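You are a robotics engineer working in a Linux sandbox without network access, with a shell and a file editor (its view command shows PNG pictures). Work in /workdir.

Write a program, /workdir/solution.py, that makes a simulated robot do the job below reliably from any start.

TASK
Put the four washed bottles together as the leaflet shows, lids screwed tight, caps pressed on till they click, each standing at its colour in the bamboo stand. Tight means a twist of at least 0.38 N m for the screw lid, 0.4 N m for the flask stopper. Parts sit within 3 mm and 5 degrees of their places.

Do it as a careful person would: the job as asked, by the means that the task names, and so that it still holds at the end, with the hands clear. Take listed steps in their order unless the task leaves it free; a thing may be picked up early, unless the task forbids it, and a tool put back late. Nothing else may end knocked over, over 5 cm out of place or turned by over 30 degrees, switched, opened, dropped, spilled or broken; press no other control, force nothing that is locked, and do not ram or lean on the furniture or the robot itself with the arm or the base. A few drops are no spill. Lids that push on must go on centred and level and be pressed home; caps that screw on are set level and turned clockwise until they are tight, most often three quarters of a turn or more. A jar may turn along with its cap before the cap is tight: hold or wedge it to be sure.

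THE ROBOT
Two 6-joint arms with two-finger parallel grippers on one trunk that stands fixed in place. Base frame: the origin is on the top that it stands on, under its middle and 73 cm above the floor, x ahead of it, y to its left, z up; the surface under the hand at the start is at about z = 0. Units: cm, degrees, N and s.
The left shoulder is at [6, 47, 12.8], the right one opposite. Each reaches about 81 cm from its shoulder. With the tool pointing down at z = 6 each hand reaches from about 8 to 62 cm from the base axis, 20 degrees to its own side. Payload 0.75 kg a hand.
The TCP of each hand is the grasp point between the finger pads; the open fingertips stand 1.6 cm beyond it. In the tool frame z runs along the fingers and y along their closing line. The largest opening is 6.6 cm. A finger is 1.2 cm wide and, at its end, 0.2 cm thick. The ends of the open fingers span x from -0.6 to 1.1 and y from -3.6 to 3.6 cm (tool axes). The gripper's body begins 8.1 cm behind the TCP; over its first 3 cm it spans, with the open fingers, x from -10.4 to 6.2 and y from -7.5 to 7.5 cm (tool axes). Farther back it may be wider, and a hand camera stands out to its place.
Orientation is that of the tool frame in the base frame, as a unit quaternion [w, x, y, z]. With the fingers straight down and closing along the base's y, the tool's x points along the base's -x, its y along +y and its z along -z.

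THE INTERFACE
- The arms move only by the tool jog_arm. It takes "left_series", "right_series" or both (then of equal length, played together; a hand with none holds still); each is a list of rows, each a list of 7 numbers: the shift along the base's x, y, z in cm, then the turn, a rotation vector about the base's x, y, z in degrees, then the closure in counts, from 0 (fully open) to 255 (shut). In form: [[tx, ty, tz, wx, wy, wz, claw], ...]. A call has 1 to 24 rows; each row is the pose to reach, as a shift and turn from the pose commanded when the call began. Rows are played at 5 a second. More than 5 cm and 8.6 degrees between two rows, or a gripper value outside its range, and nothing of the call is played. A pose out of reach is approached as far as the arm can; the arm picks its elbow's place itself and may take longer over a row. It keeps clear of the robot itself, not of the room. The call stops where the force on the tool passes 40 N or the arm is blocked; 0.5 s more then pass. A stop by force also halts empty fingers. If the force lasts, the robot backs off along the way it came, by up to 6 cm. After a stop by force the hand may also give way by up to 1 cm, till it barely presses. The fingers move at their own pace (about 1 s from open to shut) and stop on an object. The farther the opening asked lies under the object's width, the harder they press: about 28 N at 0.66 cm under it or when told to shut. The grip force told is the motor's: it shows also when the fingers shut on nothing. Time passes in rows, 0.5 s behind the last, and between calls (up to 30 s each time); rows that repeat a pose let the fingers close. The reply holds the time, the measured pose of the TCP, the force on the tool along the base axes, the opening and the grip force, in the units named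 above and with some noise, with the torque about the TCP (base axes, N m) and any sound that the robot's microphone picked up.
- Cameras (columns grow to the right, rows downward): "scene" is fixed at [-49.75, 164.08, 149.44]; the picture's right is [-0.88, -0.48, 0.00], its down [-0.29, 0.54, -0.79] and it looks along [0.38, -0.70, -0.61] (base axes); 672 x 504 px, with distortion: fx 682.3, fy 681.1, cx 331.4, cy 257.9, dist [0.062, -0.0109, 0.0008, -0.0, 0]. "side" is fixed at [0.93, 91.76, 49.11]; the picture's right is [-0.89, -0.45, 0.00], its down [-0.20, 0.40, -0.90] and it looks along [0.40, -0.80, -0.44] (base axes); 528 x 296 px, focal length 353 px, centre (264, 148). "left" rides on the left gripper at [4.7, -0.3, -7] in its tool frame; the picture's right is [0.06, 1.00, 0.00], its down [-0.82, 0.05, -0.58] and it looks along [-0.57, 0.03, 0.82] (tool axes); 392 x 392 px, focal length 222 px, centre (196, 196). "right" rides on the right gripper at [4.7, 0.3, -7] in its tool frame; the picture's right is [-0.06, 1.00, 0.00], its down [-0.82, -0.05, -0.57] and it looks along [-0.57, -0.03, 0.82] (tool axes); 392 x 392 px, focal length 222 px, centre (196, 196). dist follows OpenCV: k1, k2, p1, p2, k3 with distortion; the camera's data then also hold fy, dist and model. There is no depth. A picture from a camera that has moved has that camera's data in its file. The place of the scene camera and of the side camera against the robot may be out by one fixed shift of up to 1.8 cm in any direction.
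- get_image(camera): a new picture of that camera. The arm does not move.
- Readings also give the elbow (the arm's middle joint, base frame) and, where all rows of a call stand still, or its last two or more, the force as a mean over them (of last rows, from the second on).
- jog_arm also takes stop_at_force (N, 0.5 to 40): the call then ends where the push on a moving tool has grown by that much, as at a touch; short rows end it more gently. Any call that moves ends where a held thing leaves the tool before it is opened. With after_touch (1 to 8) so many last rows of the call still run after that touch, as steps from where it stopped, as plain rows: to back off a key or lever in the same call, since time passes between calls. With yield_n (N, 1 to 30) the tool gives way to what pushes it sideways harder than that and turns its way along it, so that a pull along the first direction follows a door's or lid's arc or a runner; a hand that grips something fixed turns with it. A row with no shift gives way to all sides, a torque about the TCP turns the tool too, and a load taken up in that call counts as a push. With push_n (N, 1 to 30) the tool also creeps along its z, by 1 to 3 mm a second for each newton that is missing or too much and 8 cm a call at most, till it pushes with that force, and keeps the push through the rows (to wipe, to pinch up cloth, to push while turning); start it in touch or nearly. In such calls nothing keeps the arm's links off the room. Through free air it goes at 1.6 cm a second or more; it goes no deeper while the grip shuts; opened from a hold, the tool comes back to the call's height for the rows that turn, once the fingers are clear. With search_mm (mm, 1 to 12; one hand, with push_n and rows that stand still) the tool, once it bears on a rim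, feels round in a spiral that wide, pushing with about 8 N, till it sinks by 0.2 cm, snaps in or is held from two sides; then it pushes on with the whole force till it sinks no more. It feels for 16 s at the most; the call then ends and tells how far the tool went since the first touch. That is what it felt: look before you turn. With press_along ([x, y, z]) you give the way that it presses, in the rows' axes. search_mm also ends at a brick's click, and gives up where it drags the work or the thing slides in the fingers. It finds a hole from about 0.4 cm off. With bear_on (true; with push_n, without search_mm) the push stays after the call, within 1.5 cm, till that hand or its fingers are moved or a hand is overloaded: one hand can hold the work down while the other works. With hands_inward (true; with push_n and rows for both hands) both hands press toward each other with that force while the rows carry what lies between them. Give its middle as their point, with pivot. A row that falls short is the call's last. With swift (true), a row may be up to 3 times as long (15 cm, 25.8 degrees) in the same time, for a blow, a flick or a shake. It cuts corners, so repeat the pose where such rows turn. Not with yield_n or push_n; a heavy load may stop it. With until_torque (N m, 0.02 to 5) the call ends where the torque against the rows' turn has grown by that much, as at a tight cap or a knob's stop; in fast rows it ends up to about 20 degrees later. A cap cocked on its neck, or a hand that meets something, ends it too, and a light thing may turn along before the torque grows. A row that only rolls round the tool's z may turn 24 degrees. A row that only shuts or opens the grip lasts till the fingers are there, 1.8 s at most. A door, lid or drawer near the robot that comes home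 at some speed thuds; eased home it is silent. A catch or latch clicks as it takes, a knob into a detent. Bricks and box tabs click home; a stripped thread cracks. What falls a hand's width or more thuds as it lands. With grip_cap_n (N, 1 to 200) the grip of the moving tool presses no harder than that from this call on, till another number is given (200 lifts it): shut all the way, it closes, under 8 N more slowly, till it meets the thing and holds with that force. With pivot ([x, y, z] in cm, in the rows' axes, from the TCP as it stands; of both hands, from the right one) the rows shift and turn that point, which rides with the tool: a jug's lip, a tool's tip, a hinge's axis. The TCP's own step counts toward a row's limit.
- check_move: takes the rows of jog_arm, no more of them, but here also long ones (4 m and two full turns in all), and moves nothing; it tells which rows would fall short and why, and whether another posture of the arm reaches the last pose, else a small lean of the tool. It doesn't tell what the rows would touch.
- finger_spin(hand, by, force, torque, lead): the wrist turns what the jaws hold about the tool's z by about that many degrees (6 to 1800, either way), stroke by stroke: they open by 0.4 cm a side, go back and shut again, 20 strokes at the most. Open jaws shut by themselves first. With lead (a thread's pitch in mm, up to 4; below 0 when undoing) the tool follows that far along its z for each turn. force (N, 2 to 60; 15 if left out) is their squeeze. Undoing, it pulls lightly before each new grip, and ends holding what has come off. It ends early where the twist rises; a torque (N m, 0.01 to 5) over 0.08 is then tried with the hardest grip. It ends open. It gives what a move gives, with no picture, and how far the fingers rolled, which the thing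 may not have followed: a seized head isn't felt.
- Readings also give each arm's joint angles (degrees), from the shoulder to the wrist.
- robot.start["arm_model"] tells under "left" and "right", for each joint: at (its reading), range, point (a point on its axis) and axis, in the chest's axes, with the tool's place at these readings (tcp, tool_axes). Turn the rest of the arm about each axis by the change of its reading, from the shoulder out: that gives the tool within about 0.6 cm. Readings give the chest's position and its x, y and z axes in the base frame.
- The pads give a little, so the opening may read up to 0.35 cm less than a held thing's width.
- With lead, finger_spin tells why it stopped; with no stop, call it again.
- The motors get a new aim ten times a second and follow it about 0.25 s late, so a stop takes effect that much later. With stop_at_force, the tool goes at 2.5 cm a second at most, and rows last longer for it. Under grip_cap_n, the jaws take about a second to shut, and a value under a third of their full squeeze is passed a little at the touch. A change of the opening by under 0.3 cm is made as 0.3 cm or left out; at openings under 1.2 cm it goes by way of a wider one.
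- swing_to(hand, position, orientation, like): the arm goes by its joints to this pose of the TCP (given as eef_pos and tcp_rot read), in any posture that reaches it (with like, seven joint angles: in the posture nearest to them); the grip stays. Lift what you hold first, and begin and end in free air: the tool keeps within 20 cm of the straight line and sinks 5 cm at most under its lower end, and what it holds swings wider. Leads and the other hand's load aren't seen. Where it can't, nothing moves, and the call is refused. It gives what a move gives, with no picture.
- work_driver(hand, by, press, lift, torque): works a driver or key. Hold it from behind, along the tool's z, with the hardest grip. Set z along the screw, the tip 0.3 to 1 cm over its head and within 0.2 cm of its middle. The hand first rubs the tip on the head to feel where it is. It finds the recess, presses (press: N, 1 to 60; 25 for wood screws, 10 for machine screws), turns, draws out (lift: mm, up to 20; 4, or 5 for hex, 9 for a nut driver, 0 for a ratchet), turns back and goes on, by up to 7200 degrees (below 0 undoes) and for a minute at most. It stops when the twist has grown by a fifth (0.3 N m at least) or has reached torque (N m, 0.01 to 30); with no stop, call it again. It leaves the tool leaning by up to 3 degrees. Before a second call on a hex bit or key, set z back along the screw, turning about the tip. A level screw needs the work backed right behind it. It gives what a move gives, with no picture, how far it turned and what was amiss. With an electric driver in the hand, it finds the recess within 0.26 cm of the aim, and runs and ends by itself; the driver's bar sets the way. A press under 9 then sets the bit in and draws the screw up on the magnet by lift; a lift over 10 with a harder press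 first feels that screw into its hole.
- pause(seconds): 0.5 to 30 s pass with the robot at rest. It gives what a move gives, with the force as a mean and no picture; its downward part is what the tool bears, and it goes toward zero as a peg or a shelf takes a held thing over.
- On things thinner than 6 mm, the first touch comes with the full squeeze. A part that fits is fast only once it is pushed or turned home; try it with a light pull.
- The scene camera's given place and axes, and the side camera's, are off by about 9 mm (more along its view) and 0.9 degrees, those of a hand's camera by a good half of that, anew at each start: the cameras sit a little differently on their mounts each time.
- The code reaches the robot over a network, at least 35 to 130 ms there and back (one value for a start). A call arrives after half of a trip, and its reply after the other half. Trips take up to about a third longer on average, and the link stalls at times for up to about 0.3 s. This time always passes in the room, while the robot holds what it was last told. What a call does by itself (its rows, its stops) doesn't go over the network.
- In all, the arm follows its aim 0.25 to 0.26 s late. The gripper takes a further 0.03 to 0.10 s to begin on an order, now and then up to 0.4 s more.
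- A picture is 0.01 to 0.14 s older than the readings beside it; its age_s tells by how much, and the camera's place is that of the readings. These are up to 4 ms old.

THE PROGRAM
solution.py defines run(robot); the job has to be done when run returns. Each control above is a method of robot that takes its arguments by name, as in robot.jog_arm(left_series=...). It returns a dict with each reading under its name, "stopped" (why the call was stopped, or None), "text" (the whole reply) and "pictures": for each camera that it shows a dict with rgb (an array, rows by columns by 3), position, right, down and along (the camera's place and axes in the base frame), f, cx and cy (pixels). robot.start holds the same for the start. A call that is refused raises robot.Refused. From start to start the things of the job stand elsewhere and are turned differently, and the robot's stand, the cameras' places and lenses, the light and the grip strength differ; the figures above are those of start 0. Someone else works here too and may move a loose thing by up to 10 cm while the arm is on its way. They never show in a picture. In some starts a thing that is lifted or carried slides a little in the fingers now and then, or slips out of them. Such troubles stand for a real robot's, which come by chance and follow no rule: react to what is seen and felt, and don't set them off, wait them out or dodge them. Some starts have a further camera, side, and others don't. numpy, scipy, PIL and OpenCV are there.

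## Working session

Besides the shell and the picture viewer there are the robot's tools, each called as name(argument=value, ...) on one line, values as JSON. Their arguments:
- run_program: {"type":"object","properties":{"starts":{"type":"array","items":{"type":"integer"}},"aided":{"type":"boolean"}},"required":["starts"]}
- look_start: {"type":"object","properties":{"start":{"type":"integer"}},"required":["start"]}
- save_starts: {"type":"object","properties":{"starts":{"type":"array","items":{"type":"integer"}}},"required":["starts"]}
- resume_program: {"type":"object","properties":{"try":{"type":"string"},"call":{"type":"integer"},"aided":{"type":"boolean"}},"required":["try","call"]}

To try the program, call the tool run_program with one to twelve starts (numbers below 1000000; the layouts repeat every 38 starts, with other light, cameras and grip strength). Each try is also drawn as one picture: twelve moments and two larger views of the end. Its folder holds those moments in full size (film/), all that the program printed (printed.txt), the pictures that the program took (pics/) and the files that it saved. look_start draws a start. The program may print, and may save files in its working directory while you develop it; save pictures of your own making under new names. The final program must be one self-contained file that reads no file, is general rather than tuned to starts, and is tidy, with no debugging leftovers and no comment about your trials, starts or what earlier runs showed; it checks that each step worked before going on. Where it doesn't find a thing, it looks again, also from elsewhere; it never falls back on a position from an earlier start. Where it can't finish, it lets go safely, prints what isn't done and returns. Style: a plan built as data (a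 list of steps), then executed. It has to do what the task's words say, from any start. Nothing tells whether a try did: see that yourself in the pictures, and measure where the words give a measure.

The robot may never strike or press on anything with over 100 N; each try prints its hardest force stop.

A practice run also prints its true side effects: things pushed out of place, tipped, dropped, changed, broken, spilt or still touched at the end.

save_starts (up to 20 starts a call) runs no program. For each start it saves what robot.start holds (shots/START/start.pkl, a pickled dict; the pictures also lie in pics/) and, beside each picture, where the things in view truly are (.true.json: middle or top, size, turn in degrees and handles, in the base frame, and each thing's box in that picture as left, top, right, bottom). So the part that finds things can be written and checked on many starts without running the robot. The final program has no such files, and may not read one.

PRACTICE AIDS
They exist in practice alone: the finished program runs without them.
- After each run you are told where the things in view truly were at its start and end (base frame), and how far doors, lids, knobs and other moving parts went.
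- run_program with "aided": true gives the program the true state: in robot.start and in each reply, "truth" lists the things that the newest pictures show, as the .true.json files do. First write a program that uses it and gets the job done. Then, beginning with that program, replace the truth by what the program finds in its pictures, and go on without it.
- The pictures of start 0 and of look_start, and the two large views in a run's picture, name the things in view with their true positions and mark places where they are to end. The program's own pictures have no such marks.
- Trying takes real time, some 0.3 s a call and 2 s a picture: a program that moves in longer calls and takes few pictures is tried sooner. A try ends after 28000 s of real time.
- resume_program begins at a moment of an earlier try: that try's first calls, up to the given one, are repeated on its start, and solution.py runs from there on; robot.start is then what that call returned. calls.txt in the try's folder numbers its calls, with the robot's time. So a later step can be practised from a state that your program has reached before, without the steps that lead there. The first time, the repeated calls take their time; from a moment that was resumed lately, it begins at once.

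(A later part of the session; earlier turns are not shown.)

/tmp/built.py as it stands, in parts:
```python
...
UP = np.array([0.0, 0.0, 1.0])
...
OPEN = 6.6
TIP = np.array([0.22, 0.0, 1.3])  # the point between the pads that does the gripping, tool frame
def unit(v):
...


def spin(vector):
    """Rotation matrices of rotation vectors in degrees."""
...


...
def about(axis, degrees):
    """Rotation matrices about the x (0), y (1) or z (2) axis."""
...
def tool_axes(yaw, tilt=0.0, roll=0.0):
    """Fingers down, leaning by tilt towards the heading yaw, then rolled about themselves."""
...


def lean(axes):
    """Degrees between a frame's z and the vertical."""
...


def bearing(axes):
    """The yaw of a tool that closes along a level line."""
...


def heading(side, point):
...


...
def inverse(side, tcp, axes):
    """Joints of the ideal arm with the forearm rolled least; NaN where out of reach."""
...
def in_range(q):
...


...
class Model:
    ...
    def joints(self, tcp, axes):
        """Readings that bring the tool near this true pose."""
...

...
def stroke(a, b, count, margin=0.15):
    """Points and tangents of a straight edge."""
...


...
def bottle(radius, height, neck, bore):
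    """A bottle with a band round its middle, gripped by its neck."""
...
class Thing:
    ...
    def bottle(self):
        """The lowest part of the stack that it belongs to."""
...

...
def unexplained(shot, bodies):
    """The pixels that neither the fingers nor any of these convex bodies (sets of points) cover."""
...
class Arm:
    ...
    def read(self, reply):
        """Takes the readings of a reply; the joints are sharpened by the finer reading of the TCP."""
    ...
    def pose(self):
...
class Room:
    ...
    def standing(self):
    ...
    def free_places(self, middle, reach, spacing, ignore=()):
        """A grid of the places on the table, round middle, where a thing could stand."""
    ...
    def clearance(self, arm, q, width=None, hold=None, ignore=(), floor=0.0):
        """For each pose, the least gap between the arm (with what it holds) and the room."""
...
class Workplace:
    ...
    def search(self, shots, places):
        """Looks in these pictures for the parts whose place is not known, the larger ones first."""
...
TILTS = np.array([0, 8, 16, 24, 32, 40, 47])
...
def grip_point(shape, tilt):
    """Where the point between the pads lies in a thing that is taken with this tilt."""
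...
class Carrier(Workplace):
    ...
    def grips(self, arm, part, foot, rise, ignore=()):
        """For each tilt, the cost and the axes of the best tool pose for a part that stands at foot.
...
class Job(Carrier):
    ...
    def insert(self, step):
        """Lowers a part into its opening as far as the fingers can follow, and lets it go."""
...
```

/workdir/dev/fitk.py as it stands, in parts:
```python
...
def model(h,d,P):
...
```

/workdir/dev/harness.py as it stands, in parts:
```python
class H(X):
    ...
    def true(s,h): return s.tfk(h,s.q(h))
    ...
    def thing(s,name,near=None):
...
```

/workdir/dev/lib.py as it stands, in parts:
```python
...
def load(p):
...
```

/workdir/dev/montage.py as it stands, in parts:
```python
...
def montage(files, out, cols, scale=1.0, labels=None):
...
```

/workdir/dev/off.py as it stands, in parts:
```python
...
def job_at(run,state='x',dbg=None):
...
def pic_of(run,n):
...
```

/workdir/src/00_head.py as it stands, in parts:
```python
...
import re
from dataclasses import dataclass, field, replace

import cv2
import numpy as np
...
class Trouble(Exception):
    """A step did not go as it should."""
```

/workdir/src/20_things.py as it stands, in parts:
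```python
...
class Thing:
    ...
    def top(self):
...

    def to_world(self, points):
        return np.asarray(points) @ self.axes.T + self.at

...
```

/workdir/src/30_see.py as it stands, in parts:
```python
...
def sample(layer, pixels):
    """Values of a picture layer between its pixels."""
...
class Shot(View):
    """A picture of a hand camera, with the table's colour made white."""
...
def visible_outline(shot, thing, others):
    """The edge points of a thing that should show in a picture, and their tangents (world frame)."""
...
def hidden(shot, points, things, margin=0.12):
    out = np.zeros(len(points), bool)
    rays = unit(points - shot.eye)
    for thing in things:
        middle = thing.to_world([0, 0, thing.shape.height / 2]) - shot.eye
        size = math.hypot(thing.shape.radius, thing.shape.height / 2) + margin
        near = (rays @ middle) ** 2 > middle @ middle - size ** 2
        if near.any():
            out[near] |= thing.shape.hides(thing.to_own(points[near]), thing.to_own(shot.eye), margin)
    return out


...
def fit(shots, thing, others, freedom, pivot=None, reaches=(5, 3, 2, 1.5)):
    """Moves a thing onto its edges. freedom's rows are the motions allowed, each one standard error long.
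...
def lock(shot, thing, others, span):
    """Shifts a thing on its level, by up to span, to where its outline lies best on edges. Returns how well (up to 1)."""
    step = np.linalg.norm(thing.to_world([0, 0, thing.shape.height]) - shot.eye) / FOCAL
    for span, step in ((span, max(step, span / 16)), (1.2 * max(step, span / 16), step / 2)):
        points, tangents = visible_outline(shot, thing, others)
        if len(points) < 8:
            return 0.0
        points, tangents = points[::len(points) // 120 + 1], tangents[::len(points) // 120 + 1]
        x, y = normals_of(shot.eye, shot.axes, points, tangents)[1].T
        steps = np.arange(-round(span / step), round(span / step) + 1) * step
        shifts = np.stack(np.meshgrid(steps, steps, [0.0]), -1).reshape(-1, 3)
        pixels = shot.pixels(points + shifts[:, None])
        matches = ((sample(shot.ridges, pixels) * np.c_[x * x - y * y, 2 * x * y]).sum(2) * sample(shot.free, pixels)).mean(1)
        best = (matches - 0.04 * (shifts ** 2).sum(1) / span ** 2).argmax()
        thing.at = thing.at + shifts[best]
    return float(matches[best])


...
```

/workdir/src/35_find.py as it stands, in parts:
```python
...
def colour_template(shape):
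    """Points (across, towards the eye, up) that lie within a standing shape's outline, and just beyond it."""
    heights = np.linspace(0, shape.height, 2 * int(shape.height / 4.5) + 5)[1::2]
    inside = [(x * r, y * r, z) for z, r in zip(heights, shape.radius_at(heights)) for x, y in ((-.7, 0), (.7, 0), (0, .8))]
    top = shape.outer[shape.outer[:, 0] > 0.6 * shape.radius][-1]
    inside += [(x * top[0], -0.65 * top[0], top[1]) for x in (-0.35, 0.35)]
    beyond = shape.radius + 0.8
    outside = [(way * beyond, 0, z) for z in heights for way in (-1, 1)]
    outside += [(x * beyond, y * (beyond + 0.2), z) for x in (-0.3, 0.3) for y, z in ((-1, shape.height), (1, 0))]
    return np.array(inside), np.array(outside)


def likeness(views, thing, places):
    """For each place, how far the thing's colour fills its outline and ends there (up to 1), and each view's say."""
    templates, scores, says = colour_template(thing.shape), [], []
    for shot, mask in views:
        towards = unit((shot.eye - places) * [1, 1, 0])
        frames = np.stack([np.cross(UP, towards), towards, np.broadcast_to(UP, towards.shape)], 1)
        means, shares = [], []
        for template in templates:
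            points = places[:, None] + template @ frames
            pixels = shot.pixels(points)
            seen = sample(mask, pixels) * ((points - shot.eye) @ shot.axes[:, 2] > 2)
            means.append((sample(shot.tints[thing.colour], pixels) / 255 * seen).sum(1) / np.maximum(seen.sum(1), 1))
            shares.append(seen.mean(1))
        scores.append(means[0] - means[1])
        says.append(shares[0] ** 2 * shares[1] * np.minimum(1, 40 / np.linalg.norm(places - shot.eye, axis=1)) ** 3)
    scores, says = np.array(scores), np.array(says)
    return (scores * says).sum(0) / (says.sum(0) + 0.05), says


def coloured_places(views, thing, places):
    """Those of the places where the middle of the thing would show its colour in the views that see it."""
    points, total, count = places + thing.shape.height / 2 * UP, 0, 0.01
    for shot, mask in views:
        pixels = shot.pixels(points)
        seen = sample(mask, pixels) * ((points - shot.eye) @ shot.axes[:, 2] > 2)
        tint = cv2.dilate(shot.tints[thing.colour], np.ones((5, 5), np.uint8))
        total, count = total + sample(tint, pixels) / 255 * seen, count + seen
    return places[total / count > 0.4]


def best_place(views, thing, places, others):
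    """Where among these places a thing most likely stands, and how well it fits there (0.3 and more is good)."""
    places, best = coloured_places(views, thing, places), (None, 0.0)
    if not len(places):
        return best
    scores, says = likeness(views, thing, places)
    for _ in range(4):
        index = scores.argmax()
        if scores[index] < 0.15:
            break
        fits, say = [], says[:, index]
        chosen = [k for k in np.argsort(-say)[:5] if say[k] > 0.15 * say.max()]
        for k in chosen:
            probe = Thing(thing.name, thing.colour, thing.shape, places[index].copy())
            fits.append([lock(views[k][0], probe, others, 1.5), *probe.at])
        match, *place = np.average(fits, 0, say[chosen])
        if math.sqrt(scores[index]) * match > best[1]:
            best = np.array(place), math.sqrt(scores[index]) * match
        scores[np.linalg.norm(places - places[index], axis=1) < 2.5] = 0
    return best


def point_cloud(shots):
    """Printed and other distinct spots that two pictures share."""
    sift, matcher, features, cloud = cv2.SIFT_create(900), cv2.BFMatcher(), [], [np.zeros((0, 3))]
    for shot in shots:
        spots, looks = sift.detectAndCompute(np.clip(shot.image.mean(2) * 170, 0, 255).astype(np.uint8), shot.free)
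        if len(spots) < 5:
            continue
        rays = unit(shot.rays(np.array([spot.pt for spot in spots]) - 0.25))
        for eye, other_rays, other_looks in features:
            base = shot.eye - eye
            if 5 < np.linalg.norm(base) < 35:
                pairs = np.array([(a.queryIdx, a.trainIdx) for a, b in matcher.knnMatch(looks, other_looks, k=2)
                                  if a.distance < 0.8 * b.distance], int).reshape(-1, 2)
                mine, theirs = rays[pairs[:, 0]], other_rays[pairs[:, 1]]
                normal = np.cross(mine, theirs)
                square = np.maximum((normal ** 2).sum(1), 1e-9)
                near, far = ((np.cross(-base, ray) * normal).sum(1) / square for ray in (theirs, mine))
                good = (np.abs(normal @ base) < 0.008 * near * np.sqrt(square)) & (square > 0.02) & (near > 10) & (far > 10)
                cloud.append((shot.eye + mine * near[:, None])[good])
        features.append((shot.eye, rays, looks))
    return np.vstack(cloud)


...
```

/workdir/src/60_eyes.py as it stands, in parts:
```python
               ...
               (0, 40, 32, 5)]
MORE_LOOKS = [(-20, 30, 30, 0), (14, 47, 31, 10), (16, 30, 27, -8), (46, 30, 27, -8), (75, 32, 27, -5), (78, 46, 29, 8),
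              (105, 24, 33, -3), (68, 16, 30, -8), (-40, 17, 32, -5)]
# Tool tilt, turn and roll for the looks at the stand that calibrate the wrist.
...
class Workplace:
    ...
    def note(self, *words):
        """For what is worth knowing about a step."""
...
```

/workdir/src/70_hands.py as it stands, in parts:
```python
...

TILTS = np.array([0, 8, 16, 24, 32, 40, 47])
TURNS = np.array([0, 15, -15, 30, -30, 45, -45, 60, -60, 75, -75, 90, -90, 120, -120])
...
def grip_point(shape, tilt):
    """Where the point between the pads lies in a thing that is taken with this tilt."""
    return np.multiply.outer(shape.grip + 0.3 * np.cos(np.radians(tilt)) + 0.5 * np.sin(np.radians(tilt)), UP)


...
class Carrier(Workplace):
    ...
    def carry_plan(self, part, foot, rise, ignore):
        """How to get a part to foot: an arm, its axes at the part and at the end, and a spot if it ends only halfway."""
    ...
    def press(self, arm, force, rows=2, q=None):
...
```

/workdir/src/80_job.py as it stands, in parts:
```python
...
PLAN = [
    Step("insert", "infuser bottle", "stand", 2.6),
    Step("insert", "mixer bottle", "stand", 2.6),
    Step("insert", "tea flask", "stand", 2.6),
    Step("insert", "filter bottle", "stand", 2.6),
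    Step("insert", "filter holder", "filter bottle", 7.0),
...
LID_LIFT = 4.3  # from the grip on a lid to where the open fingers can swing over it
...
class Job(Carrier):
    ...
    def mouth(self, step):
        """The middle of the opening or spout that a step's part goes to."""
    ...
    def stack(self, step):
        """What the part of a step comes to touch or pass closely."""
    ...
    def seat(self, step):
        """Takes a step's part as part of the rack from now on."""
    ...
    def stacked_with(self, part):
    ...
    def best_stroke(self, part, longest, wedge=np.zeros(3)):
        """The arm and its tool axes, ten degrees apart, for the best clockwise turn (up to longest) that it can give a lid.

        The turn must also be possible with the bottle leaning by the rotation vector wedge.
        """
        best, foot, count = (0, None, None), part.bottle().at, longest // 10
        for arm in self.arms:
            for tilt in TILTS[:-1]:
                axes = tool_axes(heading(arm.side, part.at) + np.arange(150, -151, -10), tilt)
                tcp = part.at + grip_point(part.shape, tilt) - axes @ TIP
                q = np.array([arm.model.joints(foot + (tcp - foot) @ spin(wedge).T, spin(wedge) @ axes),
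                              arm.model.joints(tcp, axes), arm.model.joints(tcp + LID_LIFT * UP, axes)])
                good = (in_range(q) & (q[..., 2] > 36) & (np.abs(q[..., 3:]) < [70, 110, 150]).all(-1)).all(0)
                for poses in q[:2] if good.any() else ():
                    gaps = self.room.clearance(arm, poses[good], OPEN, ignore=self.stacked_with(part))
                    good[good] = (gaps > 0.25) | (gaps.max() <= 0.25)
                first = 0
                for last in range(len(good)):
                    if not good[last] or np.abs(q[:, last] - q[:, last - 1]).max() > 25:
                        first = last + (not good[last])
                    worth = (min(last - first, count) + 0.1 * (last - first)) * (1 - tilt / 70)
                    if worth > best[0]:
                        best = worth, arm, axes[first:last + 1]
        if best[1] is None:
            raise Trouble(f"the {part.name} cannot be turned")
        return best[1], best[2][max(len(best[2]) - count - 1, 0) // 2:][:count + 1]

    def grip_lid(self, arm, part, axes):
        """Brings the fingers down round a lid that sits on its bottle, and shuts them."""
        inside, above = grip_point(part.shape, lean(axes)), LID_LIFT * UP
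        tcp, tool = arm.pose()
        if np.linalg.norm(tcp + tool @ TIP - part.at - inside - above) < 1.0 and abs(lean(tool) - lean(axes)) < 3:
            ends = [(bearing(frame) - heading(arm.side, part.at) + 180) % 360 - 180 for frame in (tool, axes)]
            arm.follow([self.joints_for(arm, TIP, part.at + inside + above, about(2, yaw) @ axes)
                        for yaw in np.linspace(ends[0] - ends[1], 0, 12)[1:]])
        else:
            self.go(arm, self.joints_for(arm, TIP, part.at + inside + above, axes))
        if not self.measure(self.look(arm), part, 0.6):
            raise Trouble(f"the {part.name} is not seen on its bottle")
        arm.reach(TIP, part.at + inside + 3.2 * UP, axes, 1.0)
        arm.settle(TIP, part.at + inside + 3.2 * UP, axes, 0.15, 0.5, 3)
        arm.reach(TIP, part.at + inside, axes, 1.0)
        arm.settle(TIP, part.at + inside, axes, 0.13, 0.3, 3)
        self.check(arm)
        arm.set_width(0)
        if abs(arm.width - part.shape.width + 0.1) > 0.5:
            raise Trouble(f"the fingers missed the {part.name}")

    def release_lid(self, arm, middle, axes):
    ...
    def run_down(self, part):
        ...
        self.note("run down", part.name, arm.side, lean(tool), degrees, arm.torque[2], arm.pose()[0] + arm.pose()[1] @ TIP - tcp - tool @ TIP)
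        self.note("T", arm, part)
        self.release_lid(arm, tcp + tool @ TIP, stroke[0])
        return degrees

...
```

```bash
cd /workdir/runs/032_start1; grep -n "STEP green cap" notes.txt; awk '/STEP green cap/{f=1} f' notes.txt | cut -c1-150 | head -14; n=$(awk '/STEP green cap/{print $1}' notes.txt); awk -v n=$n '$1>=n && $1<=n+22' log.txt | cut -c1-260
```

```text
379: 724 1024.5 STEP green cap
 724 1024.5 STEP green cap
 724 1024.5 plan green cap 9.97 left 47.00 None
 727 1031.0 measure green cap [0.02 0.22 0.09] 0.74 53.00 0.96 | true [-0.59 -0.30 -0.04] tilt 0 yaw -50.0
 737 1039.2 measure green cap [-0.03 -0.06 0.06] 0.73 61.00 0.97 | true [-0.57 -0.23 -0.10] tilt 0 yaw -50.0
 742 1042.9 measure green cap [0.00 0.01 -0.00] 0.76 63.69 0.98 | true [-0.57 -0.24 -0.10] tilt 0 yaw -50.0
 747 1046.6 measure green cap [-0.02 -0.01 0.01] 0.76 63.78 0.98 | true [-0.55 -0.22 -0.11] tilt 0 yaw -50.0
 748 1048.5 plan green cap 18.36 left 47.00 None
 750 1050.0 measure green cap [0.02 0.04 -0.03] 0.78 55.00 0.98 | true [-0.57 -0.26 -0.08] tilt 0 yaw -50.0
 760 1058.4 measure green cap [-0.00 -0.02 0.02] 0.78 62.00 1.00 | true [-0.57 -0.25 -0.09] tilt 0 yaw -50.0
 765 1062.0 measure green cap [-0.01 -0.00 0.01] 0.77 60.94 0.98 | true [-0.56 -0.25 -0.10] tilt 0 yaw -50.0
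 770 1065.7 measure green cap [0.02 -0.02 -0.00] 0.76 62.98 0.98 | true [-0.58 -0.23 -0.10] tilt 0 yaw -50.0
 771 1067.6 plan green cap 26.32 left 47.00 None
 773 1069.2 measure green cap [-0.01 0.01 0.00] 0.77 56.67 0.99 | true [-0.57 -0.24 -0.10] tilt 0 yaw -50.0
 783 1077.3 measure green cap [-0.01 -0.02 -0.01] 0.78 62.88 1.00 | true [-0.56 -0.22 -0.09] tilt 0 yaw -50.0
725 t1028.2 jog_arm left rows 12 {} p [30.89, 27.81, 20.82] F [5.9, -3.7, 1.0] T [-0.18, -0.11, -0.02] w 5.28 None 
726 t1031.0 jog_arm left rows 11 {} p [11.9, 33.61, 7.15] F [0.2, -4.1, -1.2] T [0.21, -0.01, 0.06] w 5.28 None 
728 t1032.3 jog_arm left rows 3 {} p [12.24, 34.54, 5.73] F [-0.6, -1.0, 2.8] T [0.17, 0.01, 0.09] w 5.28 None 
729 t1033.2 jog_arm left rows 1 {} p [12.23, 34.62, 5.69] F [-0.4, -1.6, 2.6] T [0.16, -0.04, 0.05] w 5.28 None 
730 t1034.0 jog_arm left rows 1 {} p [12.23, 34.63, 5.68] F [-0.5, -2.1, 3.5] T [0.16, -0.01, 0.08] w 5.28 None 
731 t1034.9 jog_arm left rows 1 {} p [12.24, 34.63, 5.6] F [-1.1, 0.2, 3.5] T [0.17, 0.0, 0.09] w 5.28 None 
732 t1035.8 jog_arm left rows 5 {} p [12.25, 34.65, 5.59] F [-0.3, -1.4, 2.4] T [0.17, 0.02, 0.03] w 5.28 None 
733 t1036.7 jog_arm left rows 1 {} p [12.25, 34.66, 5.58] F [-1.0, -0.2, 3.0] T [0.16, -0.02, 0.05] w 5.28 None 
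734 t1037.5 jog_arm left rows 1 {} p [12.25, 34.68, 5.57] F [-0.3, 0.0, 3.2] T [0.12, -0.02, 0.06] w 5.28 None 
735 t1038.4 jog_arm left rows 1 {} p [12.24, 34.68, 5.56] F [-0.9, -1.1, 2.7] T [0.14, 0.01, 0.05] w 5.28 None 
736 t1039.2 jog_arm left rows 1 {} p [12.24, 34.69, 5.55] F [-1.0, -0.4, 2.8] T [0.13, 0.0, 0.06] w 5.28 None 
738 t1040.3 jog_arm left rows 1 {} p [12.24, 34.7, 5.55] F [0.1, -0.5, 1.3] T [0.09, -0.01, 0.04] w 5.28 None 
739 t1041.2 jog_arm left rows 1 {} p [12.24, 34.71, 5.54] F [-0.7, 0.6, 2.6] T [0.11, -0.01, 0.03] w 5.28 None 
740 t1042.0 jog_arm left rows 1 {} p [12.25, 34.72, 5.54] F [-0.3, -0.6, 3.0] T [0.08, -0.02, 0.06] w 5.28 None 
741 t1042.9 jog_arm left rows 1 {} p [12.25, 34.72, 5.53] F [-0.2, 0.5, 1.1] T [0.08, 0.02, 0.02] w 5.28 None 
743 t1044.0 jog_arm left rows 1 {} p [12.25, 34.73, 5.52] F [1.5, -0.2, 2.3] T [0.12, 0.0, 0.04] w 5.28 None 
744 t1044.9 jog_arm left rows 1 {} p [12.26, 34.73, 5.53] F [-0.4, -0.7, 1.8] T [0.08, 0.03, 0.02] w 5.28 None 
745 t1045.7 jog_arm left rows 1 {} p [12.26, 34.73, 5.53] F [0.1, 0.5, 1.3] T [0.08, 0.0, 0.03] w 5.28 None 
746 t1046.6 jog_arm left rows 1 {} p [12.26, 34.74, 5.52] F [0.5, 0.4, 1.5] T [0.08, 0.0, 0.04] w 5.28 None 
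```

```bash
cd /workdir/runs/032_start9; awk '$1>=234 && $1<=250' log.txt | cut -c1-260; awk '$1>=190 && $1<=250' notes.txt | cut -c1-150 | head -20
```

```text
234 t316.7 jog_arm right rows 7 {} p [11.93, -32.11, 30.08] F [0.6, 3.5, 2.9] T [0.14, -0.04, -0.01] w 6.59 None 
236 t320.8 jog_arm right rows 17 {} p [19.48, -56.57, 32.06] F [1.4, 27.2, -7.3] T [-2.66, 0.41, 2.25] w 6.59 None 
238 t322.4 jog_arm right rows 4 {} p [19.22, -56.29, 33.81] F [-7.0, 29.2, -22.9] T [-1.74, 1.12, 2.13] w 6.59 None 
239 t324.2 jog_arm right rows 4 {} p [19.03, -56.18, 35.91] F [0.0, 0.8, 0.0] T [-0.04, 0.07, -0.03] w 6.59 stopped in row 4 (right hand): the force on the tool passed its limit at 40 N (the readings are from after the stop); the commanded pose is now the meas
240 t325.2 jog_arm right rows 4 {} p [19.01, -56.19, 36.48] F [-1.4, 2.9, -4.8] T [-0.13, -0.1, -0.01] w 6.59 None stops so far: 1, the hardest at 40 N
241 t326.2 jog_arm right rows 4 {} p [19.02, -56.25, 36.68] F [-1.7, 1.2, -5.0] T [-0.11, -0.1, 0.02] w 6.59 None stops so far: 1, the hardest at 40 N
242 t327.2 jog_arm right rows 4 {} p [19.09, -56.28, 36.86] F [-1.1, 0.9, -4.7] T [0.02, -0.12, -0.02] w 6.59 None stops so far: 1, the hardest at 40 N
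243 t328.2 jog_arm right rows 4 {} p [19.14, -56.29, 36.91] F [-2.9, 0.9, -4.7] T [-0.02, -0.05, 0.06] w 6.59 None stops so far: 1, the hardest at 40 N
244 t330.1 jog_arm right rows 6 {} p [23.82, -46.86, 33.02] F [3.8, -1.6, 4.4] T [0.02, 0.13, 0.0] w 6.59 None stops so far: 1, the hardest at 40 N
245 t333.5 jog_arm left rows 14 {} p [38.7, 14.85, 27.05] F [-5.3, 5.9, -4.2] T [0.09, 0.11, -0.02] w 6.38 None stops so far: 1, the hardest at 40 N
247 t337.1 jog_arm left rows 14 {} p [23.17, 47.52, 33.19] F [3.7, -1.3, 3.2] T [-0.01, -0.13, -0.03] w 6.38 None stops so far: 1, the hardest at 40 N
248 t338.5 jog_arm left rows 4 {} p [23.47, 51.87, 33.24] F [-2.2, -1.0, -3.6] T [-0.02, 0.04, 0.0] w 6.38 None stops so far: 1, the hardest at 40 N
250 t340.5 jog_arm left rows 6 {} p [23.51, 41.96, 33.29] F [-2.8, 1.7, -3.1] T [-0.03, 0.01, -0.05] w 6.38 None stops so far: 1, the hardest at 40 N
 197  270.3 search filter bottle [52.73 -14.14 0.00] 0.03
 217  295.5 search filter bottle [50.85 -10.23 0.00] 0.05
 237  320.8 search filter bottle [54.01 -20.80 0.00] 0.04
 237  320.8 TROUBLE the filter bottle was not found
 246  333.5 measure stand [0.02 0.05 0.01] 0.74 111.14 0.96 | true [-0.54 0.28 -0.01] tilt 0 yaw -97.0
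```

```bash
cd /workdir; ls runs/032_start9/film | head -20; ls shots | tr '\n' ' '; python3 dev/montage.py /tmp/m.png 2 1.0 shots/9/pics/000_scene.png runs/032_start9/pics/$(ls runs/032_start9/pics | grep scene.png | tail -1)
```

```text
00_0s.png
01_26s.png
02_66s.png
03_98s.png
04_144s.png
05_181s.png
06_252s.png
07_312s.png
08_434s.png
09_534s.png
10_696s.png
11_722s.png
0 1 10 11 12 13 14 15 16 17 18 19 2 20 21 22 23 24 25 26 27 28 29 3 30 31 32 33 34 35 36 37 4 5 6 7 8 9 
```

View /tmp/m.png

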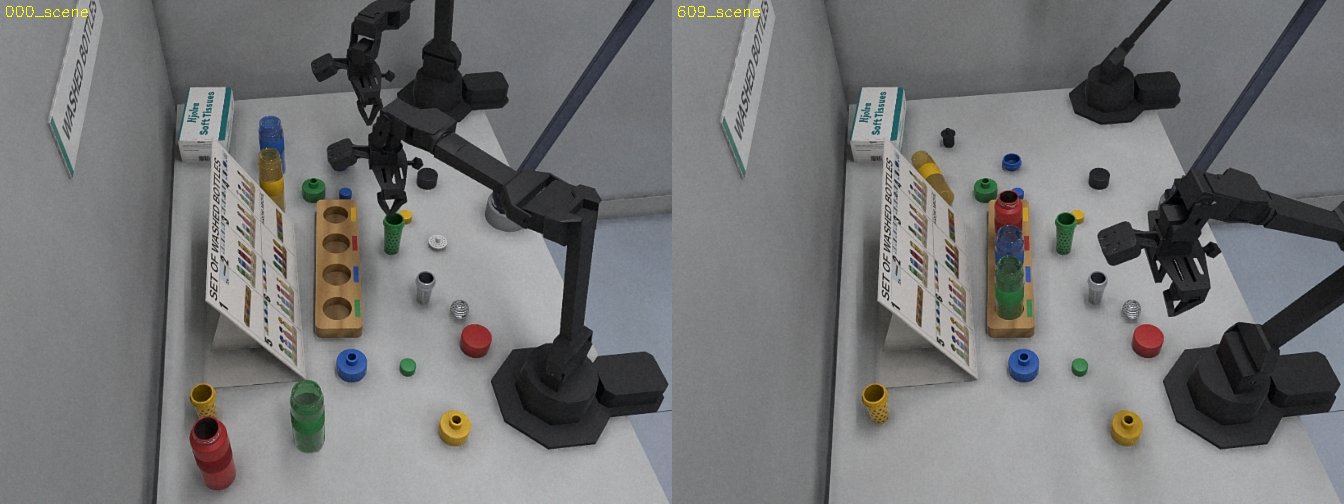

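```bash
cd /workdir; python3 - <<'E'
import json,glob,re,numpy as np
for s in range(38):
    T={}
    for f in glob.glob(f'shots/{s}/pics/*.true.json'):
        d=json.load(open(f)); d=d if isinstance(d,list) else d.get('things',d)
        for t in d:
            if 'centre' in t: T[(t['name'],tuple(t['size']))]=t['centre']
    out=[(k[0][:12],c[:2]) for k,c in T.items() if abs(c[1])>47 or min(np.hypot(c[0]-6,abs(c[1])-47),99)<19]
    if out: print(s,out)
print()
for f in sorted(glob.glob('runs/032_start*/log.txt')):
    for l in open(f):
        m=re.search(r'^(\d+) .*? p (\[.*?\]) F (\[.*?\])',l)
        if m and 'push_n' not in l:
            p,F=eval(m[2]),eval(m[3])
            if p[2]>26 and np.linalg.norm(F)>14: print(f[5:-8],m[1],p,F)
E
```

```text
0 [('tea basket', [52.0, 50.9])]
1 [('screw lid', [31.0, 50.6])]
2 [('tea flask', [20.1, 38.6])]
3 [('tea flask', [22.4, 60.2])]
4 [('fruit basket', [39.7, -47.7]), ('screw lid', [20.3, 35.2])]
6 [('tea flask', [45.4, 55.4]), ('screw lid', [22.8, 40.1])]
7 [('fruit basket', [24.3, -53.6]), ('mixer bottle', [44.2, -48.9]), ('carbon filte', [40.6, -62.1])]
8 [('tea flask', [49.4, 67.3]), ('tea basket', [41.5, 60.7]), ('screw lid', [32.4, 47.5])]
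9 [('infuser bott', [51.5, 50.2]), ('tea flask', [67.4, 54.7])]
10 [('tea flask', [50.4, 59.4]), ('filter holde', [42.0, 59.2]), ('screw lid', [40.6, 50.4])]
11 [('tea flask', [66.8, 50.0]), ('filter holde', [55.3, 51.6]), ('screw lid', [20.9, 44.4])]
12 [('tea basket', [11.5, 32.1]), ('carbon filte', [16.7, -36.0])]
13 [('wire mixing ', [45.5, 50.7]), ('tea flask', [58.4, 47.3]), ('filter holde', [27.3, 60.7])]
14 [('wire mixing ', [1.9, 31.2]), ('filter holde', [50.8, 52.2])]
15 [('mixer bottle', [41.6, -50.2])]
16 [('filter holde', [50.0, 55.3]), ('screw lid', [15.7, 31.2])]
18 [('strainer', [41.3, -51.3]), ('carbon filte', [15.8, -34.3])]
19 [('strainer', [14.0, -30.0]), ('tea flask', [52.4, 47.6]), ('filter holde', [38.8, 47.2])]
20 [('screw lid', [21.7, 36.7])]
21 [('tea flask', [52.4, 58.5])]
22 [('mixer bottle', [45.1, -50.7]), ('strainer', [27.2, -59.3]), ('tea basket', [23.8, 45.0]), ('screw lid', [23.4, -39.9])]
23 [('fruit basket', [31.7, -50.2])]
24 [('wire mixing ', [23.0, 47.0]), ('tea flask', [64.0, 52.7]), ('filter holde', [23.1, 53.2])]
25 [('strainer', [36.9, -47.6]), ('tea flask', [34.3, 48.6]), ('tea basket', [11.7, 30.5])]
26 [('filter holde', [7.8, 28.2])]
27 [('mixer bottle', [36.2, -56.4]), ('strainer', [40.1, -66.7])]
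28 [('infuser bott', [57.2, 47.1]), ('tea flask', [46.1, 54.3]), ('filter holde', [70.0, 54.8]), ('screw lid', [35.6, 47.7])]
29 [('tea flask', [51.7, 56.8]), ('screw lid', [30.7, 52.6])]
30 [('wire mixing ', [16.9, 33.1]), ('tea flask', [65.2, 51.2]), ('screw lid', [21.9, 50.2])]
31 [('filter holde', [46.6, 47.4])]
32 [('tea basket', [10.2, 29.8]), ('filter holde', [30.8, 47.8])]
33 [('filter holde', [26.5, 56.1])]
34 [('carbon filte', [17.3, -54.9])]
35 [('tea flask', [45.0, 51.7])]
36 [('filter holde', [33.1, 50.0])]
37 [('fruit basket', [35.4, -52.8]), ('filter holde', [37.3, 49.4])]

032_start2 227 [36.83, 9.61, 26.72] [7.7, -10.6, 5.4]
032_start8 50 [38.95, -2.76, 29.04] [-9.1, -8.1, -6.9]
032_start9 236 [19.48, -56.57, 32.06] [1.4, 27.2, -7.3]
032_start9 238 [19.22, -56.29, 33.81] [-7.0, 29.2, -22.9]
032_start9 316 [19.42, -56.6, 32.12] [0.9, 25.6, -6.3]
032_start9 318 [19.11, -56.36, 33.87] [-5.8, 28.7, -20.4]
032_start9 319 [18.9, -56.29, 35.97] [-7.8, 29.8, -21.9]
032_start9 320 [18.8, -56.3, 37.25] [-7.3, 30.0, -21.8]
032_start9 321 [18.77, -56.3, 37.46] [-8.2, 28.9, -22.1]
032_start9 322 [18.84, -56.33, 37.65] [-7.5, 26.8, -20.0]
032_start9 396 [19.51, -56.65, 32.06] [4.9, 27.2, -5.6]
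032_start9 398 [19.14, -56.36, 33.76] [-4.9, 29.8, -21.2]
032_start9 399 [18.96, -56.29, 35.82] [-6.6, 26.4, -20.1]
032_start9 476 [19.62, -56.62, 32.05] [2.4, 27.2, -5.5]
032_start9 478 [19.24, -56.42, 33.83] [-6.0, 28.6, -21.4]
032_start9 479 [19.04, -56.34, 35.91] [-8.7, 30.6, -21.9]
032_start9 556 [19.4, -56.65, 32.12] [3.0, 26.2, -5.8]
```

```bash
cd /workdir; cat > /tmp/t1.py <<'E'
import sys; sys.path.insert(0,'/workdir/dev')
from off import *
job=job_at('032_start1','18','0737_measure'); a=job.arm; part=job.parts['green cap']
print(a.q, a.pose()[0], a.pose()[1][:,2], part.at)
print('clear',job.room.clearance(a,a.q,ignore=[part]))
c,ax=job.grips(a,part,part.at,3)
for t,cc,A in zip(TILTS,c,ax):
    q=a.model.joints(part.at+grip_point(part.shape,t)-A@TIP,A); print(t,round(cc,1),round((bearing(A)-heading('left',part.at)+180)%360-180),q, job.room.clearance(a,q,5.3,ignore=[part],floor=-1.5))
E
python3 /tmp/t1.py; cd runs/032_start1;  awk '/STEP green cap/{f=1} f' notes.txt | grep -E "plan|TROU" | head -12
```

```text
[ 88.89   3.12 138.84 -17.57  84.32 162.72] [ 12.44  34.08   5.21] [ 0.32  0.66 -0.68] [ 13.57  35.78   0.00]
clear [ 1.51]
0 inf 0 [ 55.20 -27.10 159.41   1.22  49.80  -1.45] [-0.44]
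8 inf 0 [ 55.20 -35.41 164.16   1.22  45.37  -1.45] [-1.88]
16 inf 0 [ 55.20 -44.50 168.93   1.22  41.70  -1.45] [-3.18]
24 inf 0 [ 55.19 -54.96 173.67   1.23  39.44  -1.45] [-4.31]
32 inf 0 [ 55.19 -68.29 178.25   1.24  40.19  -1.47] [-5.41]
40 inf 0 [ 54.52 -88.70 182.35   1.83  48.51  -2.39] [-6.60]
47 7.2 120 [ 87.31   8.07 141.97 -19.59  76.53 164.54] [ 0.53]
 724 1024.5 plan green cap 9.97 left 47.00 None
 748 1048.5 plan green cap 18.36 left 47.00 None
 771 1067.6 plan green cap 26.32 left 47.00 None
 794 1086.5 plan green cap 34.34 left 47.00 None
 817 1105.2 plan green cap 42.34 left 47.00 None
 840 1124.2 plan green cap 50.31 left 47.00 None
 863 1143.3 plan green cap 58.27 left 47.00 None
 886 1162.0 TROUBLE the green cap could not be taken
 891 1171.5 plan green cap 65.72 left 47.00 None
 915 1195.5 plan green cap 74.34 left 47.00 None
 938 1214.4 plan green cap 82.34 left 47.00 None
 961 1233.4 plan green cap 90.39 left 47.00 None
```

```bash
cd /workdir/runs/032_start2; n=$(awk '/lower wire ball/{print $1}' notes.txt); awk -v n=$n '$1>=n-1 && $1<=n+4' log.txt | cut -c1-200; cd ../032_start3;  n=$(awk '/lower wire ball/{print $1}' notes.txt); awk -v n=$n '$1>=n-1 && $1<=n+3' log.txt | cut -c1-200; cd ../032_start6; grep -n -B6 -A1 TROUBLE notes.txt | cut -c1-170 | tail -12; n=$(awk '/TROUBLE/{print $1}' notes.txt | tail -1); awk -v n=$n '$1>=n-5 && $1<=n+2' log.txt | cut -c1-250
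```

```text
223 t293.9 jog_arm left rows 1 {} p [38.07, 7.49, 18.85] F [-3.8, 5.3, -3.2] T [-0.13, -0.07, -0.02] w 3.45 None 
224 t295.2 jog_arm left rows 3 {} p [38.17, 7.34, 18.06] F [8.6, -9.8, 2.9] T [0.06, 0.1, -0.02] w 3.45 None 
225 t296.4 jog_arm left rows 1 {} p [38.15, 7.38, 18.08] F [7.9, -10.9, 3.4] T [0.1, 0.11, -0.02] w 5.85 None 
226 t299.0 jog_arm left rows 9 {} p [38.21, 7.14, 22.99] F [-6.2, 7.8, -4.3] T [-0.12, -0.05, -0.01] w 5.85 None 
227 t300.5 jog_arm left rows 4 {} p [36.83, 9.61, 26.72] F [7.7, -10.6, 5.4] T [0.17, 0.04, -0.01] w 5.85 None 
219 t288.1 jog_arm left rows 3 {} p [36.23, 0.63, 17.93] F [6.2, -11.0, 2.5] T [0.13, 0.05, -0.02] w 3.6 None 
220 t289.3 jog_arm left rows 1 {} p [36.2, 0.65, 17.93] F [6.1, -11.0, 3.3] T [0.16, 0.03, 0.01] w 5.92 None heard: thud
221 t290.9 jog_arm left rows 5 {} p [35.92, 1.26, 22.94] F [-4.2, 6.2, -4.7] T [-0.14, -0.04, -0.05] w 5.92 None 
222 t295.2 jog_arm left rows 18 {} p [24.57, 47.37, 33.13] F [4.5, -0.3, 4.1] T [-0.01, -0.18, 0.01] w 5.92 None 
409- 828 1087.5 measure green lid [0.15 -0.03 -0.12] 0.46 95.70 0.71 | true [0.26 -0.35 0.02] tilt 0 yaw -130.0
410- 832 1097.8 run down green lid left 0.04 160 0.10 [-0.43 -0.18 -0.14]
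411- 838 1107.1 measure green lid [-0.01 -0.01 -0.16] 0.43 96.16 0.71 | true [0.27 -0.34 -0.02] tilt 0 yaw 70.0
412- 842 1117.0 run down green lid left 0.23 160 0.19 [-0.31 -0.18 -0.16]
413- 847 1124.3 measure green lid [0.03 -0.12 -0.18] 0.51 105.46 0.79 | true [0.23 -0.21 0.06] tilt 0 yaw -90.0
414-   ! 853 stopped in row 7 (left hand): the held thing left the tool; the comman 
415: 853 1133.0 TROUBLE the left arm was stopped: stopped in row 7 (left hand): the held thing left the tool; the commanded pose is now the measured one
416- 858 1139.3 measure stand [-0.47 0.09 -0.15] 0.40 109.26 0.90 | true [0.14 -0.17 -0.03] tilt 0 yaw -96.0
848 t1125.9 jog_arm left rows 3 {} p [44.58, 28.21, 20.79] F [8.1, -4.6, 2.9] T [0.07, 0.12, 0.0] w 6.6 None 
849 t1126.6 jog_arm left rows 1 {} p [44.61, 28.34, 20.93] F [-5.6, 2.8, -3.4] T [-0.09, -0.13, 0.02] w 6.6 None 
850 t1128.2 jog_arm left rows 5 {} p [44.81, 28.38, 17.76] F [0.9, -0.9, 3.0] T [0.1, 0.1, 0.0] w 6.6 None 
851 t1129.0 jog_arm left rows 1 {} p [44.62, 28.39, 17.74] F [-1.3, 0.6, -1.3] T [0.0, -0.15, 0.01] w 6.6 None 
852 t1130.5 jog_arm left rows 1 {} p [44.6, 28.39, 17.76] F [-0.3, 0.3, 0.3] T [0.09, -0.02, 0.04] w 5.47 None 
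853 t1133.0 jog_arm left rows 7 {'push_n': 12, 'press_along': [0.0, 0.0, -1.0]} p [42.02, 28.7, 16.58] F [-0.4, 1.0, 0.2] T [-0.06, -0.02, -0.01] w 3.96 stopped in row 7 (left hand): the held thing left the tool; the commanded pose is now the measure
854 t1134.2 jog_arm left rows 1 {} p [42.02, 28.7, 16.59] F [-1.3, 0.2, -1.2] T [-0.09, -0.07, 0.01] w 6.55 None 
855 t1135.8 jog_arm left rows 5 {} p [41.77, 28.72, 21.1] F [0.8, 0.3, -3.4] T [-0.02, -0.1, 0.0] w 6.55 None 
```

```bash
cd /workdir; cp -r src /tmp/src_032; python3 - <<'E'
import re
def sub(f,a,b):
    s=open(f).read(); assert s.count(a)==1,(f,a,s.count(a)); open(f,'w').write(s.replace(a,b))
f='src/70_hands.py'
sub(f,"TILTS = np.array([0, 8, 16, 24, 32, 40, 47])","TILTS = np.array([-24, -12, 0, 8, 16, 24, 32, 40, 47])")
sub(f,"0.5 * np.sin(np.radians(tilt)), UP)","0.5 * np.abs(np.sin(np.radians(tilt))), UP)")
f='src/60_eyes.py'
sub(f,"MORE_LOOKS = [(-20, 30, 30, 0), (14, 47, 31, 10)","MORE_LOOKS = [(-10, 30, 30, 0), (14, 47, 31, 10)")
sub(f,"(68, 16, 30, -8), (-40, 17, 32, -5)]","(68, 16, 30, -8), (-12, 15, 32, -10)]")
f='src/80_job.py'
s=open(f).read()
a=s.index("        best, foot, count = (0, None, None), part.bottle().at, longest // 10"); b=s.index("    def grip_lid")
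s=s[:a]+'''        best, foot, turns = (0, None, None), part.bottle().at, np.arange(150, -151, -10)
        for arm, tilt in product(self.arms, range(0, 41, 4)):
            axes = tool_axes(heading(arm.side, part.at) + turns, tilt)
            tcp = part.at + grip_point(part.shape, tilt) - axes @ TIP
            q = np.array([arm.model.joints(foot + (tcp - foot) @ spin(wedge).T, spin(wedge) @ axes),
                          arm.model.joints(tcp, axes), arm.model.joints(tcp + LID_LIFT * UP, axes)])
            good = (in_range(q) & (q[..., 2] > 36) & (np.abs(q[..., 3:]) < [70, 110, 150]).all(-1)).all(0)
            good[1:] &= np.abs(np.diff(q, axis=1)).max((0, 2)) < 25
            safety = np.zeros(len(turns))
            if good.any():
                gaps = self.room.clearance(arm, q[:, good].reshape(-1, 6), OPEN, ignore=self.stacked_with(part))
                safety[good] = np.interp(gaps.reshape(3, -1).min(0), [-1, 0.1, 0.5, 1.2], [0.001, 0.1, 0.55, 1])
            for first, last in combinations(range(len(turns)), 2):
                degrees = turns[first] - turns[last]
                worth = (degrees - abs(turns[first] + turns[last]) / 100) * (1 - tilt / 70) * safety[first:last + 1].min()
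                if degrees <= longest and worth > best[0]:
                    best = worth, arm, axes[first:last + 1]
        if best[1] is None:
            raise Trouble(f"the {part.name} cannot be turned")
        return best[1:]

'''+s[b:]
open(f,'w').write(s)
sub(f,'''        self.note("T", arm, part)
        self.release_lid(arm, tcp + tool @ TIP, stroke[0])''','''        self.note("T", arm, part)
        self.press(arm, 2, 3)
        self.release_lid(arm, tcp + tool @ TIP, stroke[0])''')
sub('src/00_head.py',"from dataclasses import dataclass, field, replace\n","from dataclasses import dataclass, field, replace\nfrom itertools import combinations, product\n")
E
cat > /tmp/t1.py <<'E'
import sys; sys.path.insert(0,'/workdir/dev')
from off import *
job=job_at('032_start1','18','0737_measure'); a=job.arm; part=job.parts['green cap']
c,ax=job.grips(a,part,part.at,3); print(c)
job.note=print
r=job.carry_plan(part,job.mouth(PLAN[18])-1.5*UP,4,job.stack(PLAN[18]))
for s in (0,1,2,3,4,5,6,8,10):
  out=[]
  for i in (11,12,13,14):
    job=job_at(f'032_start{s}',f'{i:02d}'); step=replace(PLAN[i],depth=.8); job.seat(step); part=job.parts[step.part]
    hinge = np.cross(UP, -np.sign(job.stand.axes[0, 1]) * job.stand.axes[:, 1])
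    for L,w in ((160,0*hinge),(70,13*hinge)):
        arm,st=job.best_stroke(part,L,w); t=lean(st[0]); q=arm.model.joints(part.at+grip_point(part.shape,t)-st@TIP,st)
        out.append(f"{arm.side[0]}{t:2.0f} {10*len(st)-10:3d} {job.room.clearance(arm,q,OPEN,ignore=job.stacked_with(part)).min():.1f}")
  print(s,' | '.join(out))
E
python3 /tmp/t1.py
```

```text
[ 2.32  1.46   inf   inf   inf   inf   inf   inf  7.16]
plan green cap 2.922890356713495 left 12.000000000000018 None
0 l 0 160 1.9 | l 0  70 1.9 | l16  60 1.1 | l16  50 1.9 | r24  40 1.1 | r24  40 1.1 | r16 110 1.6 | r 8  70 1.3
1 l28 120 1.9 | l20  70 2.0 | l 4 110 1.1 | l 0  70 1.4 | l 4 130 1.2 | l 0  70 1.5 | l 4 130 1.2 | l 0  70 1.6
2 r 0 160 2.0 | r 0  70 2.4 | l32 100 1.3 | l24  70 1.7 | l 4 120 1.3 | l 0  70 1.5 | l 0 120 1.3 | l 0  70 1.3
3 l 0 160 1.9 | l 0  70 1.9 | l 0 110 1.3 | l 0  70 2.4 | l16  60 1.4 | l16  60 1.4 | r 4 130 1.1 | r 0  70 1.7
4 r 0 160 2.1 | r 0  70 2.3 | l32  90 1.3 | l28  70 1.9 | l 4 100 1.2 | l 4  70 1.8 | l 0 120 1.2 | l 0  70 1.3
5 r 0 160 2.0 | r 0  70 2.5 | l28 100 1.2 | l20  70 1.6 | l 0 120 1.1 | l 0  70 1.6 | l 0 120 1.3 | l 0  70 1.3
6 l28 100 1.9 | l24  70 2.0 | l 8  90 1.2 | l 4  70 1.5 | l 0 120 1.1 | l 0  70 1.3 | l 0 120 1.3 | l 0  70 1.4
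8 l32 100 1.9 | l24  70 2.0 | l16  90 1.6 | l12  70 1.3 | l 0 120 1.2 | l 0  70 1.7 | l 0 120 1.2 | l 0  70 1.2
10 l24 100 2.0 | l20  70 2.1 | l12 120 1.2 | l 0  70 1.7 | l 0 120 1.1 | l 0  70 1.7 | l 0 120 1.2 | l 0  70 1.2
```

```bash
cd /workdir; python3 - <<'E'
def sub(f,a,b):
    s=open(f).read(); assert s.count(a)==1,(f,a,s.count(a)); open(f,'w').write(s.replace(a,b))
f='src/20_things.py'
sub(f,'''    def to_world(self, points):''','''    def middle(self):
        return self.to_world([0, 0, self.shape.height / 2])

    def stands(self):
        return self.axes[2, 2] > 0.7

    def laid(self, yaw):
        """The same thing lying on its side with its middle over the origin, its top towards yaw."""
        (radius, height), half, slope = self.shape.outer.T, self.shape.height / 2, np.radians(np.arange(-15, 15.1, 0.5))
        rises = (np.outer(np.cos(slope), radius) - np.outer(np.sin(slope), height - half)).max(1)
        axes = about(2, yaw) @ about(1, 90 - math.degrees(slope[rises.argmin()]))
        return replace(self, at=rises.min() * UP - half * axes[:, 2], axes=axes)

    def to_world(self, points):''')
f='src/30_see.py'
sub(f,"middle = thing.to_world([0, 0, thing.shape.height / 2]) - shot.eye","middle = thing.middle() - shot.eye")
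sub(f,"np.linalg.norm(thing.to_world([0, 0, thing.shape.height]) - shot.eye)","np.linalg.norm(thing.top() - shot.eye)")
f='src/35_find.py'
sub(f,'''    templates, scores, says = colour_template(thing.shape), [], []''','''    templates, axis, scores, says = colour_template(thing.shape), thing.axes[:, 2], [], []''')
sub(f,'''        towards = unit((shot.eye - places) * [1, 1, 0])
        frames = np.stack([np.cross(UP, towards), towards, np.broadcast_to(UP, towards.shape)], 1)
''','''        across = unit(np.cross(axis, shot.eye - places))
        frames = np.stack([across, np.cross(across, axis), np.broadcast_to(axis, across.shape)], 1)
''')
sub(f,'''"""Points (across, towards the eye, up) that lie within a standing shape's outline, and just beyond it."""''','''"""Points (across, towards the eye, along the axis) that lie within a shape's outline, and just beyond it."""''')
s=open(f).read()
a=s.index("def coloured_places"); b=s.index("def point_cloud")
s=s[:a]+'''def coloured_places(views, thing, places):
    """Those of the shifts of a thing with which its middle would show its colour in the views that see it."""
    points, total, count = places + thing.middle(), 0, 0.01
    for shot, mask in views:
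        pixels = shot.pixels(points)
        seen = sample(mask, pixels) * ((points - shot.eye) @ shot.axes[:, 2] > 2)
        tint = cv2.dilate(shot.tints[thing.colour], np.ones((5, 5), np.uint8))
        total, count = total + sample(tint, pixels) / 255 * seen, count + seen
    return places[total / count > 0.4]


def turn_onto_edges(shot, thing, others):
    """Turns and shifts a lying thing on the table to fit a picture. Returns how well its edges then match."""
    fit([shot], thing, others, np.diag([.5, .5, 0, 0, 0, 5])[[0, 1, 5]], thing.middle(), (6, 4, 3, 2))
    return lock(shot, thing, others, 0.2)


def best_place(views, thing, places, others, fallen=False):
    """The thing as it most likely stands (or lies) among these places, and how well it fits (0.3 and more is good)."""
    postures = [thing.laid(yaw) for yaw in range(0, 360, 6)] if fallen else [replace(thing, at=np.zeros(3), axes=np.eye(3))]
    places, best = coloured_places(views, postures[0], places), (None, 0.0)
    if not len(places):
        return best
    scores, says = map(np.array, zip(*[likeness(views, posture, places + posture.at) for posture in postures]))
    for _ in range(6 if fallen else 4):
        way, index = np.unravel_index(scores.argmax(), scores.shape)
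        if scores[way, index] < 0.15:
            break
        posture, say = postures[way], says[way, :, index]
        chosen = [k for k in np.argsort(-say)[:5] if say[k] > 0.15 * say.max()]
        probes = [replace(posture, at=posture.at + places[index]) for _ in chosen]
        matches = [lock(views[k][0], probe, others, 1.5) for k, probe in zip(chosen, probes)]
        if fallen:
            matches = [turn_onto_edges(views[k][0], probe, others) for k, probe in zip(chosen, probes)]
            found = probes[np.argmax(matches * say[chosen])]
        else:
            found = replace(posture, at=np.average([probe.at for probe in probes], 0, say[chosen]))
        best = max(best, (found, math.sqrt(scores[way, index]) * np.average(matches, 0, say[chosen])), key=lambda pair: pair[1])
        alike = [other.axes[:, 2] @ posture.axes[:, 2] > 0.9 for other in postures]
        scores[np.ix_(alike, np.linalg.norm(places - places[index], axis=1) < 2.5)] = 0
    return best


'''+s[b:]
open(f,'w').write(s)
E
cat >> dev/off.py <<'E'
def shot_at(run,n,job,width=6.6):
    p=pic_of(run,n); pic=json.load(open(p[:-3]+'json')); pic['rgb']=cv2.imread(p)[...,::-1].copy()
    a=job.arms[0 if 'left' in os.path.basename(p) else 1]; A=np.c_[pic['right'],pic['down'],pic['along']]@a.model.lens_axes.T
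    a.q=inverse(a.side,np.array(pic['position'])-A@a.model.lens,A); a.width=width
    return Shot(a,pic)
def overlay(shot,things,others=()):
    im=cv2.resize((255*np.clip(shot.image[...,::-1]*.75,0,1)**.8).astype(np.uint8),None,fx=1.5,fy=1.5,interpolation=cv2.INTER_CUBIC)
    for t in things:
        for u in shot.pixels(visible_outline(shot,t,list(others))[0]): cv2.circle(im,tuple(((u+.5)*1.5).astype(int)),1,(255,0,255),-1)
    return im[::-1,::-1]
E
grep -n -E "TROUBLE|search filter b|state 03" runs/032_start9/notes.txt | head -8; grep -n "filter bottle" runs/032_start9/truth.txt | tail -1 | grep -o "('filter bottle[^)]*)"; grep get_image runs/032_start9/calls.txt | awk '$1>140 && $1<180{printf "%s ",$1}'; grep -E "^(15[0-9]) " runs/032_start9/log.txt | cut -c1-200
```

```text
4:  52   70.2 search filter bottle [54.34 -9.54 0.00] 0.36
73:== state 03 call 140 cpu 15
80: 148  198.1 TROUBLE the filter bottle slipped out of the fingers
82: 157  216.5 search filter bottle [55.25 -12.43 0.00] 0.05
83: 159  218.7 search filter bottle [54.94 -12.94 0.00] 0.05
84: 161  221.9 search filter bottle [54.89 -12.97 0.00] 0.05
85: 164  229.8 search filter bottle [55.17 -12.87 0.00] 0.05
86: 166  232.3 search filter bottle [55.01 -12.89 0.00] 0.05
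('filter bottle', [56.5, -17.9, 2.7], [5.4, 5.4, 17.0], 90, 17.0)
143 146 154 157 159 161 164 166 169 171 173 175 177 179 150 t200.5 jog_arm right rows 5 {} p [52.46, -10.19, 25.19] F [0.3, -0.4, -3.3] T [0.08, -0.1, 0.0] w 0.0 None 
151 t202.1 jog_arm right rows 1 {} p [52.46, -10.22, 25.3] F [4.5, 3.7, 0.7] T [-0.01, 0.16, -0.01] w 6.59 None 
152 t206.1 jog_arm right rows 17 {} p [23.81, -46.88, 33.26] F [4.0, 1.2, 3.4] T [0.0, -0.13, -0.05] w 6.59 None 
153 t209.5 jog_arm left rows 14 {} p [38.92, 14.9, 27.2] F [-5.5, 5.8, -4.0] T [0.1, 0.12, -0.03] w 6.38 None 
155 t213.1 jog_arm left rows 14 {} p [23.24, 47.63, 33.25] F [3.3, -0.6, 3.9] T [0.02, -0.12, 0.03] w 6.38 None 
156 t216.5 jog_arm right rows 14 {} p [46.73, -15.25, 26.99] F [-6.6, -5.3, -4.3] T [-0.1, 0.11, 0.0] w 6.59 None 
158 t218.7 jog_arm right rows 7 {} p [50.62, -20.89, 26.75] F [2.0, 0.8, 3.5] T [-0.11, 0.12, 0.0] w 6.59 None 
```

```bash
cd /workdir; cat > /tmp/t1.py <<'E'
import sys; sys.path.insert(0,'/workdir/dev')
from off import *
run='/workdir/runs/032_start9'
job=job_at('032_start9','03'); part=job.parts['filter bottle']; near=part.at; part.at=None
shots=[shot_at(run,n,job) for n in (157,159,161)]
bodies=job.room.bodies(); ims=[]
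for k in (1,2,3):
    views=[(s,unexplained(s,bodies)) for s in shots[:k]]; t=time.time()
    th,q=best_place(views,part,job.room.free_places(near,16,.7),job.room.standing(),True)
    print(q,th.middle(),th.axes[:,2],time.time()-t)
for s in shots: cv2.imwrite(f'/tmp/o{len(ims)}.png',overlay(s,[th],job.room.standing())); ims.append(f'/tmp/o{len(ims)}.png')
os.system('python3 /workdir/dev/montage.py /tmp/m.png 3 0.75 '+' '.join(ims))
E
python3 /tmp/t1.py
```

```text
0.48138380382155677 [ 56.82 -18.33   2.74] [ 0.30 -0.95  0.00] 0.16734862327575684
0.5034730952602501 [ 56.82 -18.33   2.74] [ 0.30 -0.95  0.00] 0.32777881622314453
0.4781887771213546 [ 56.82 -18.33   2.74] [ 0.30 -0.95  0.00] 0.459705114364624
```

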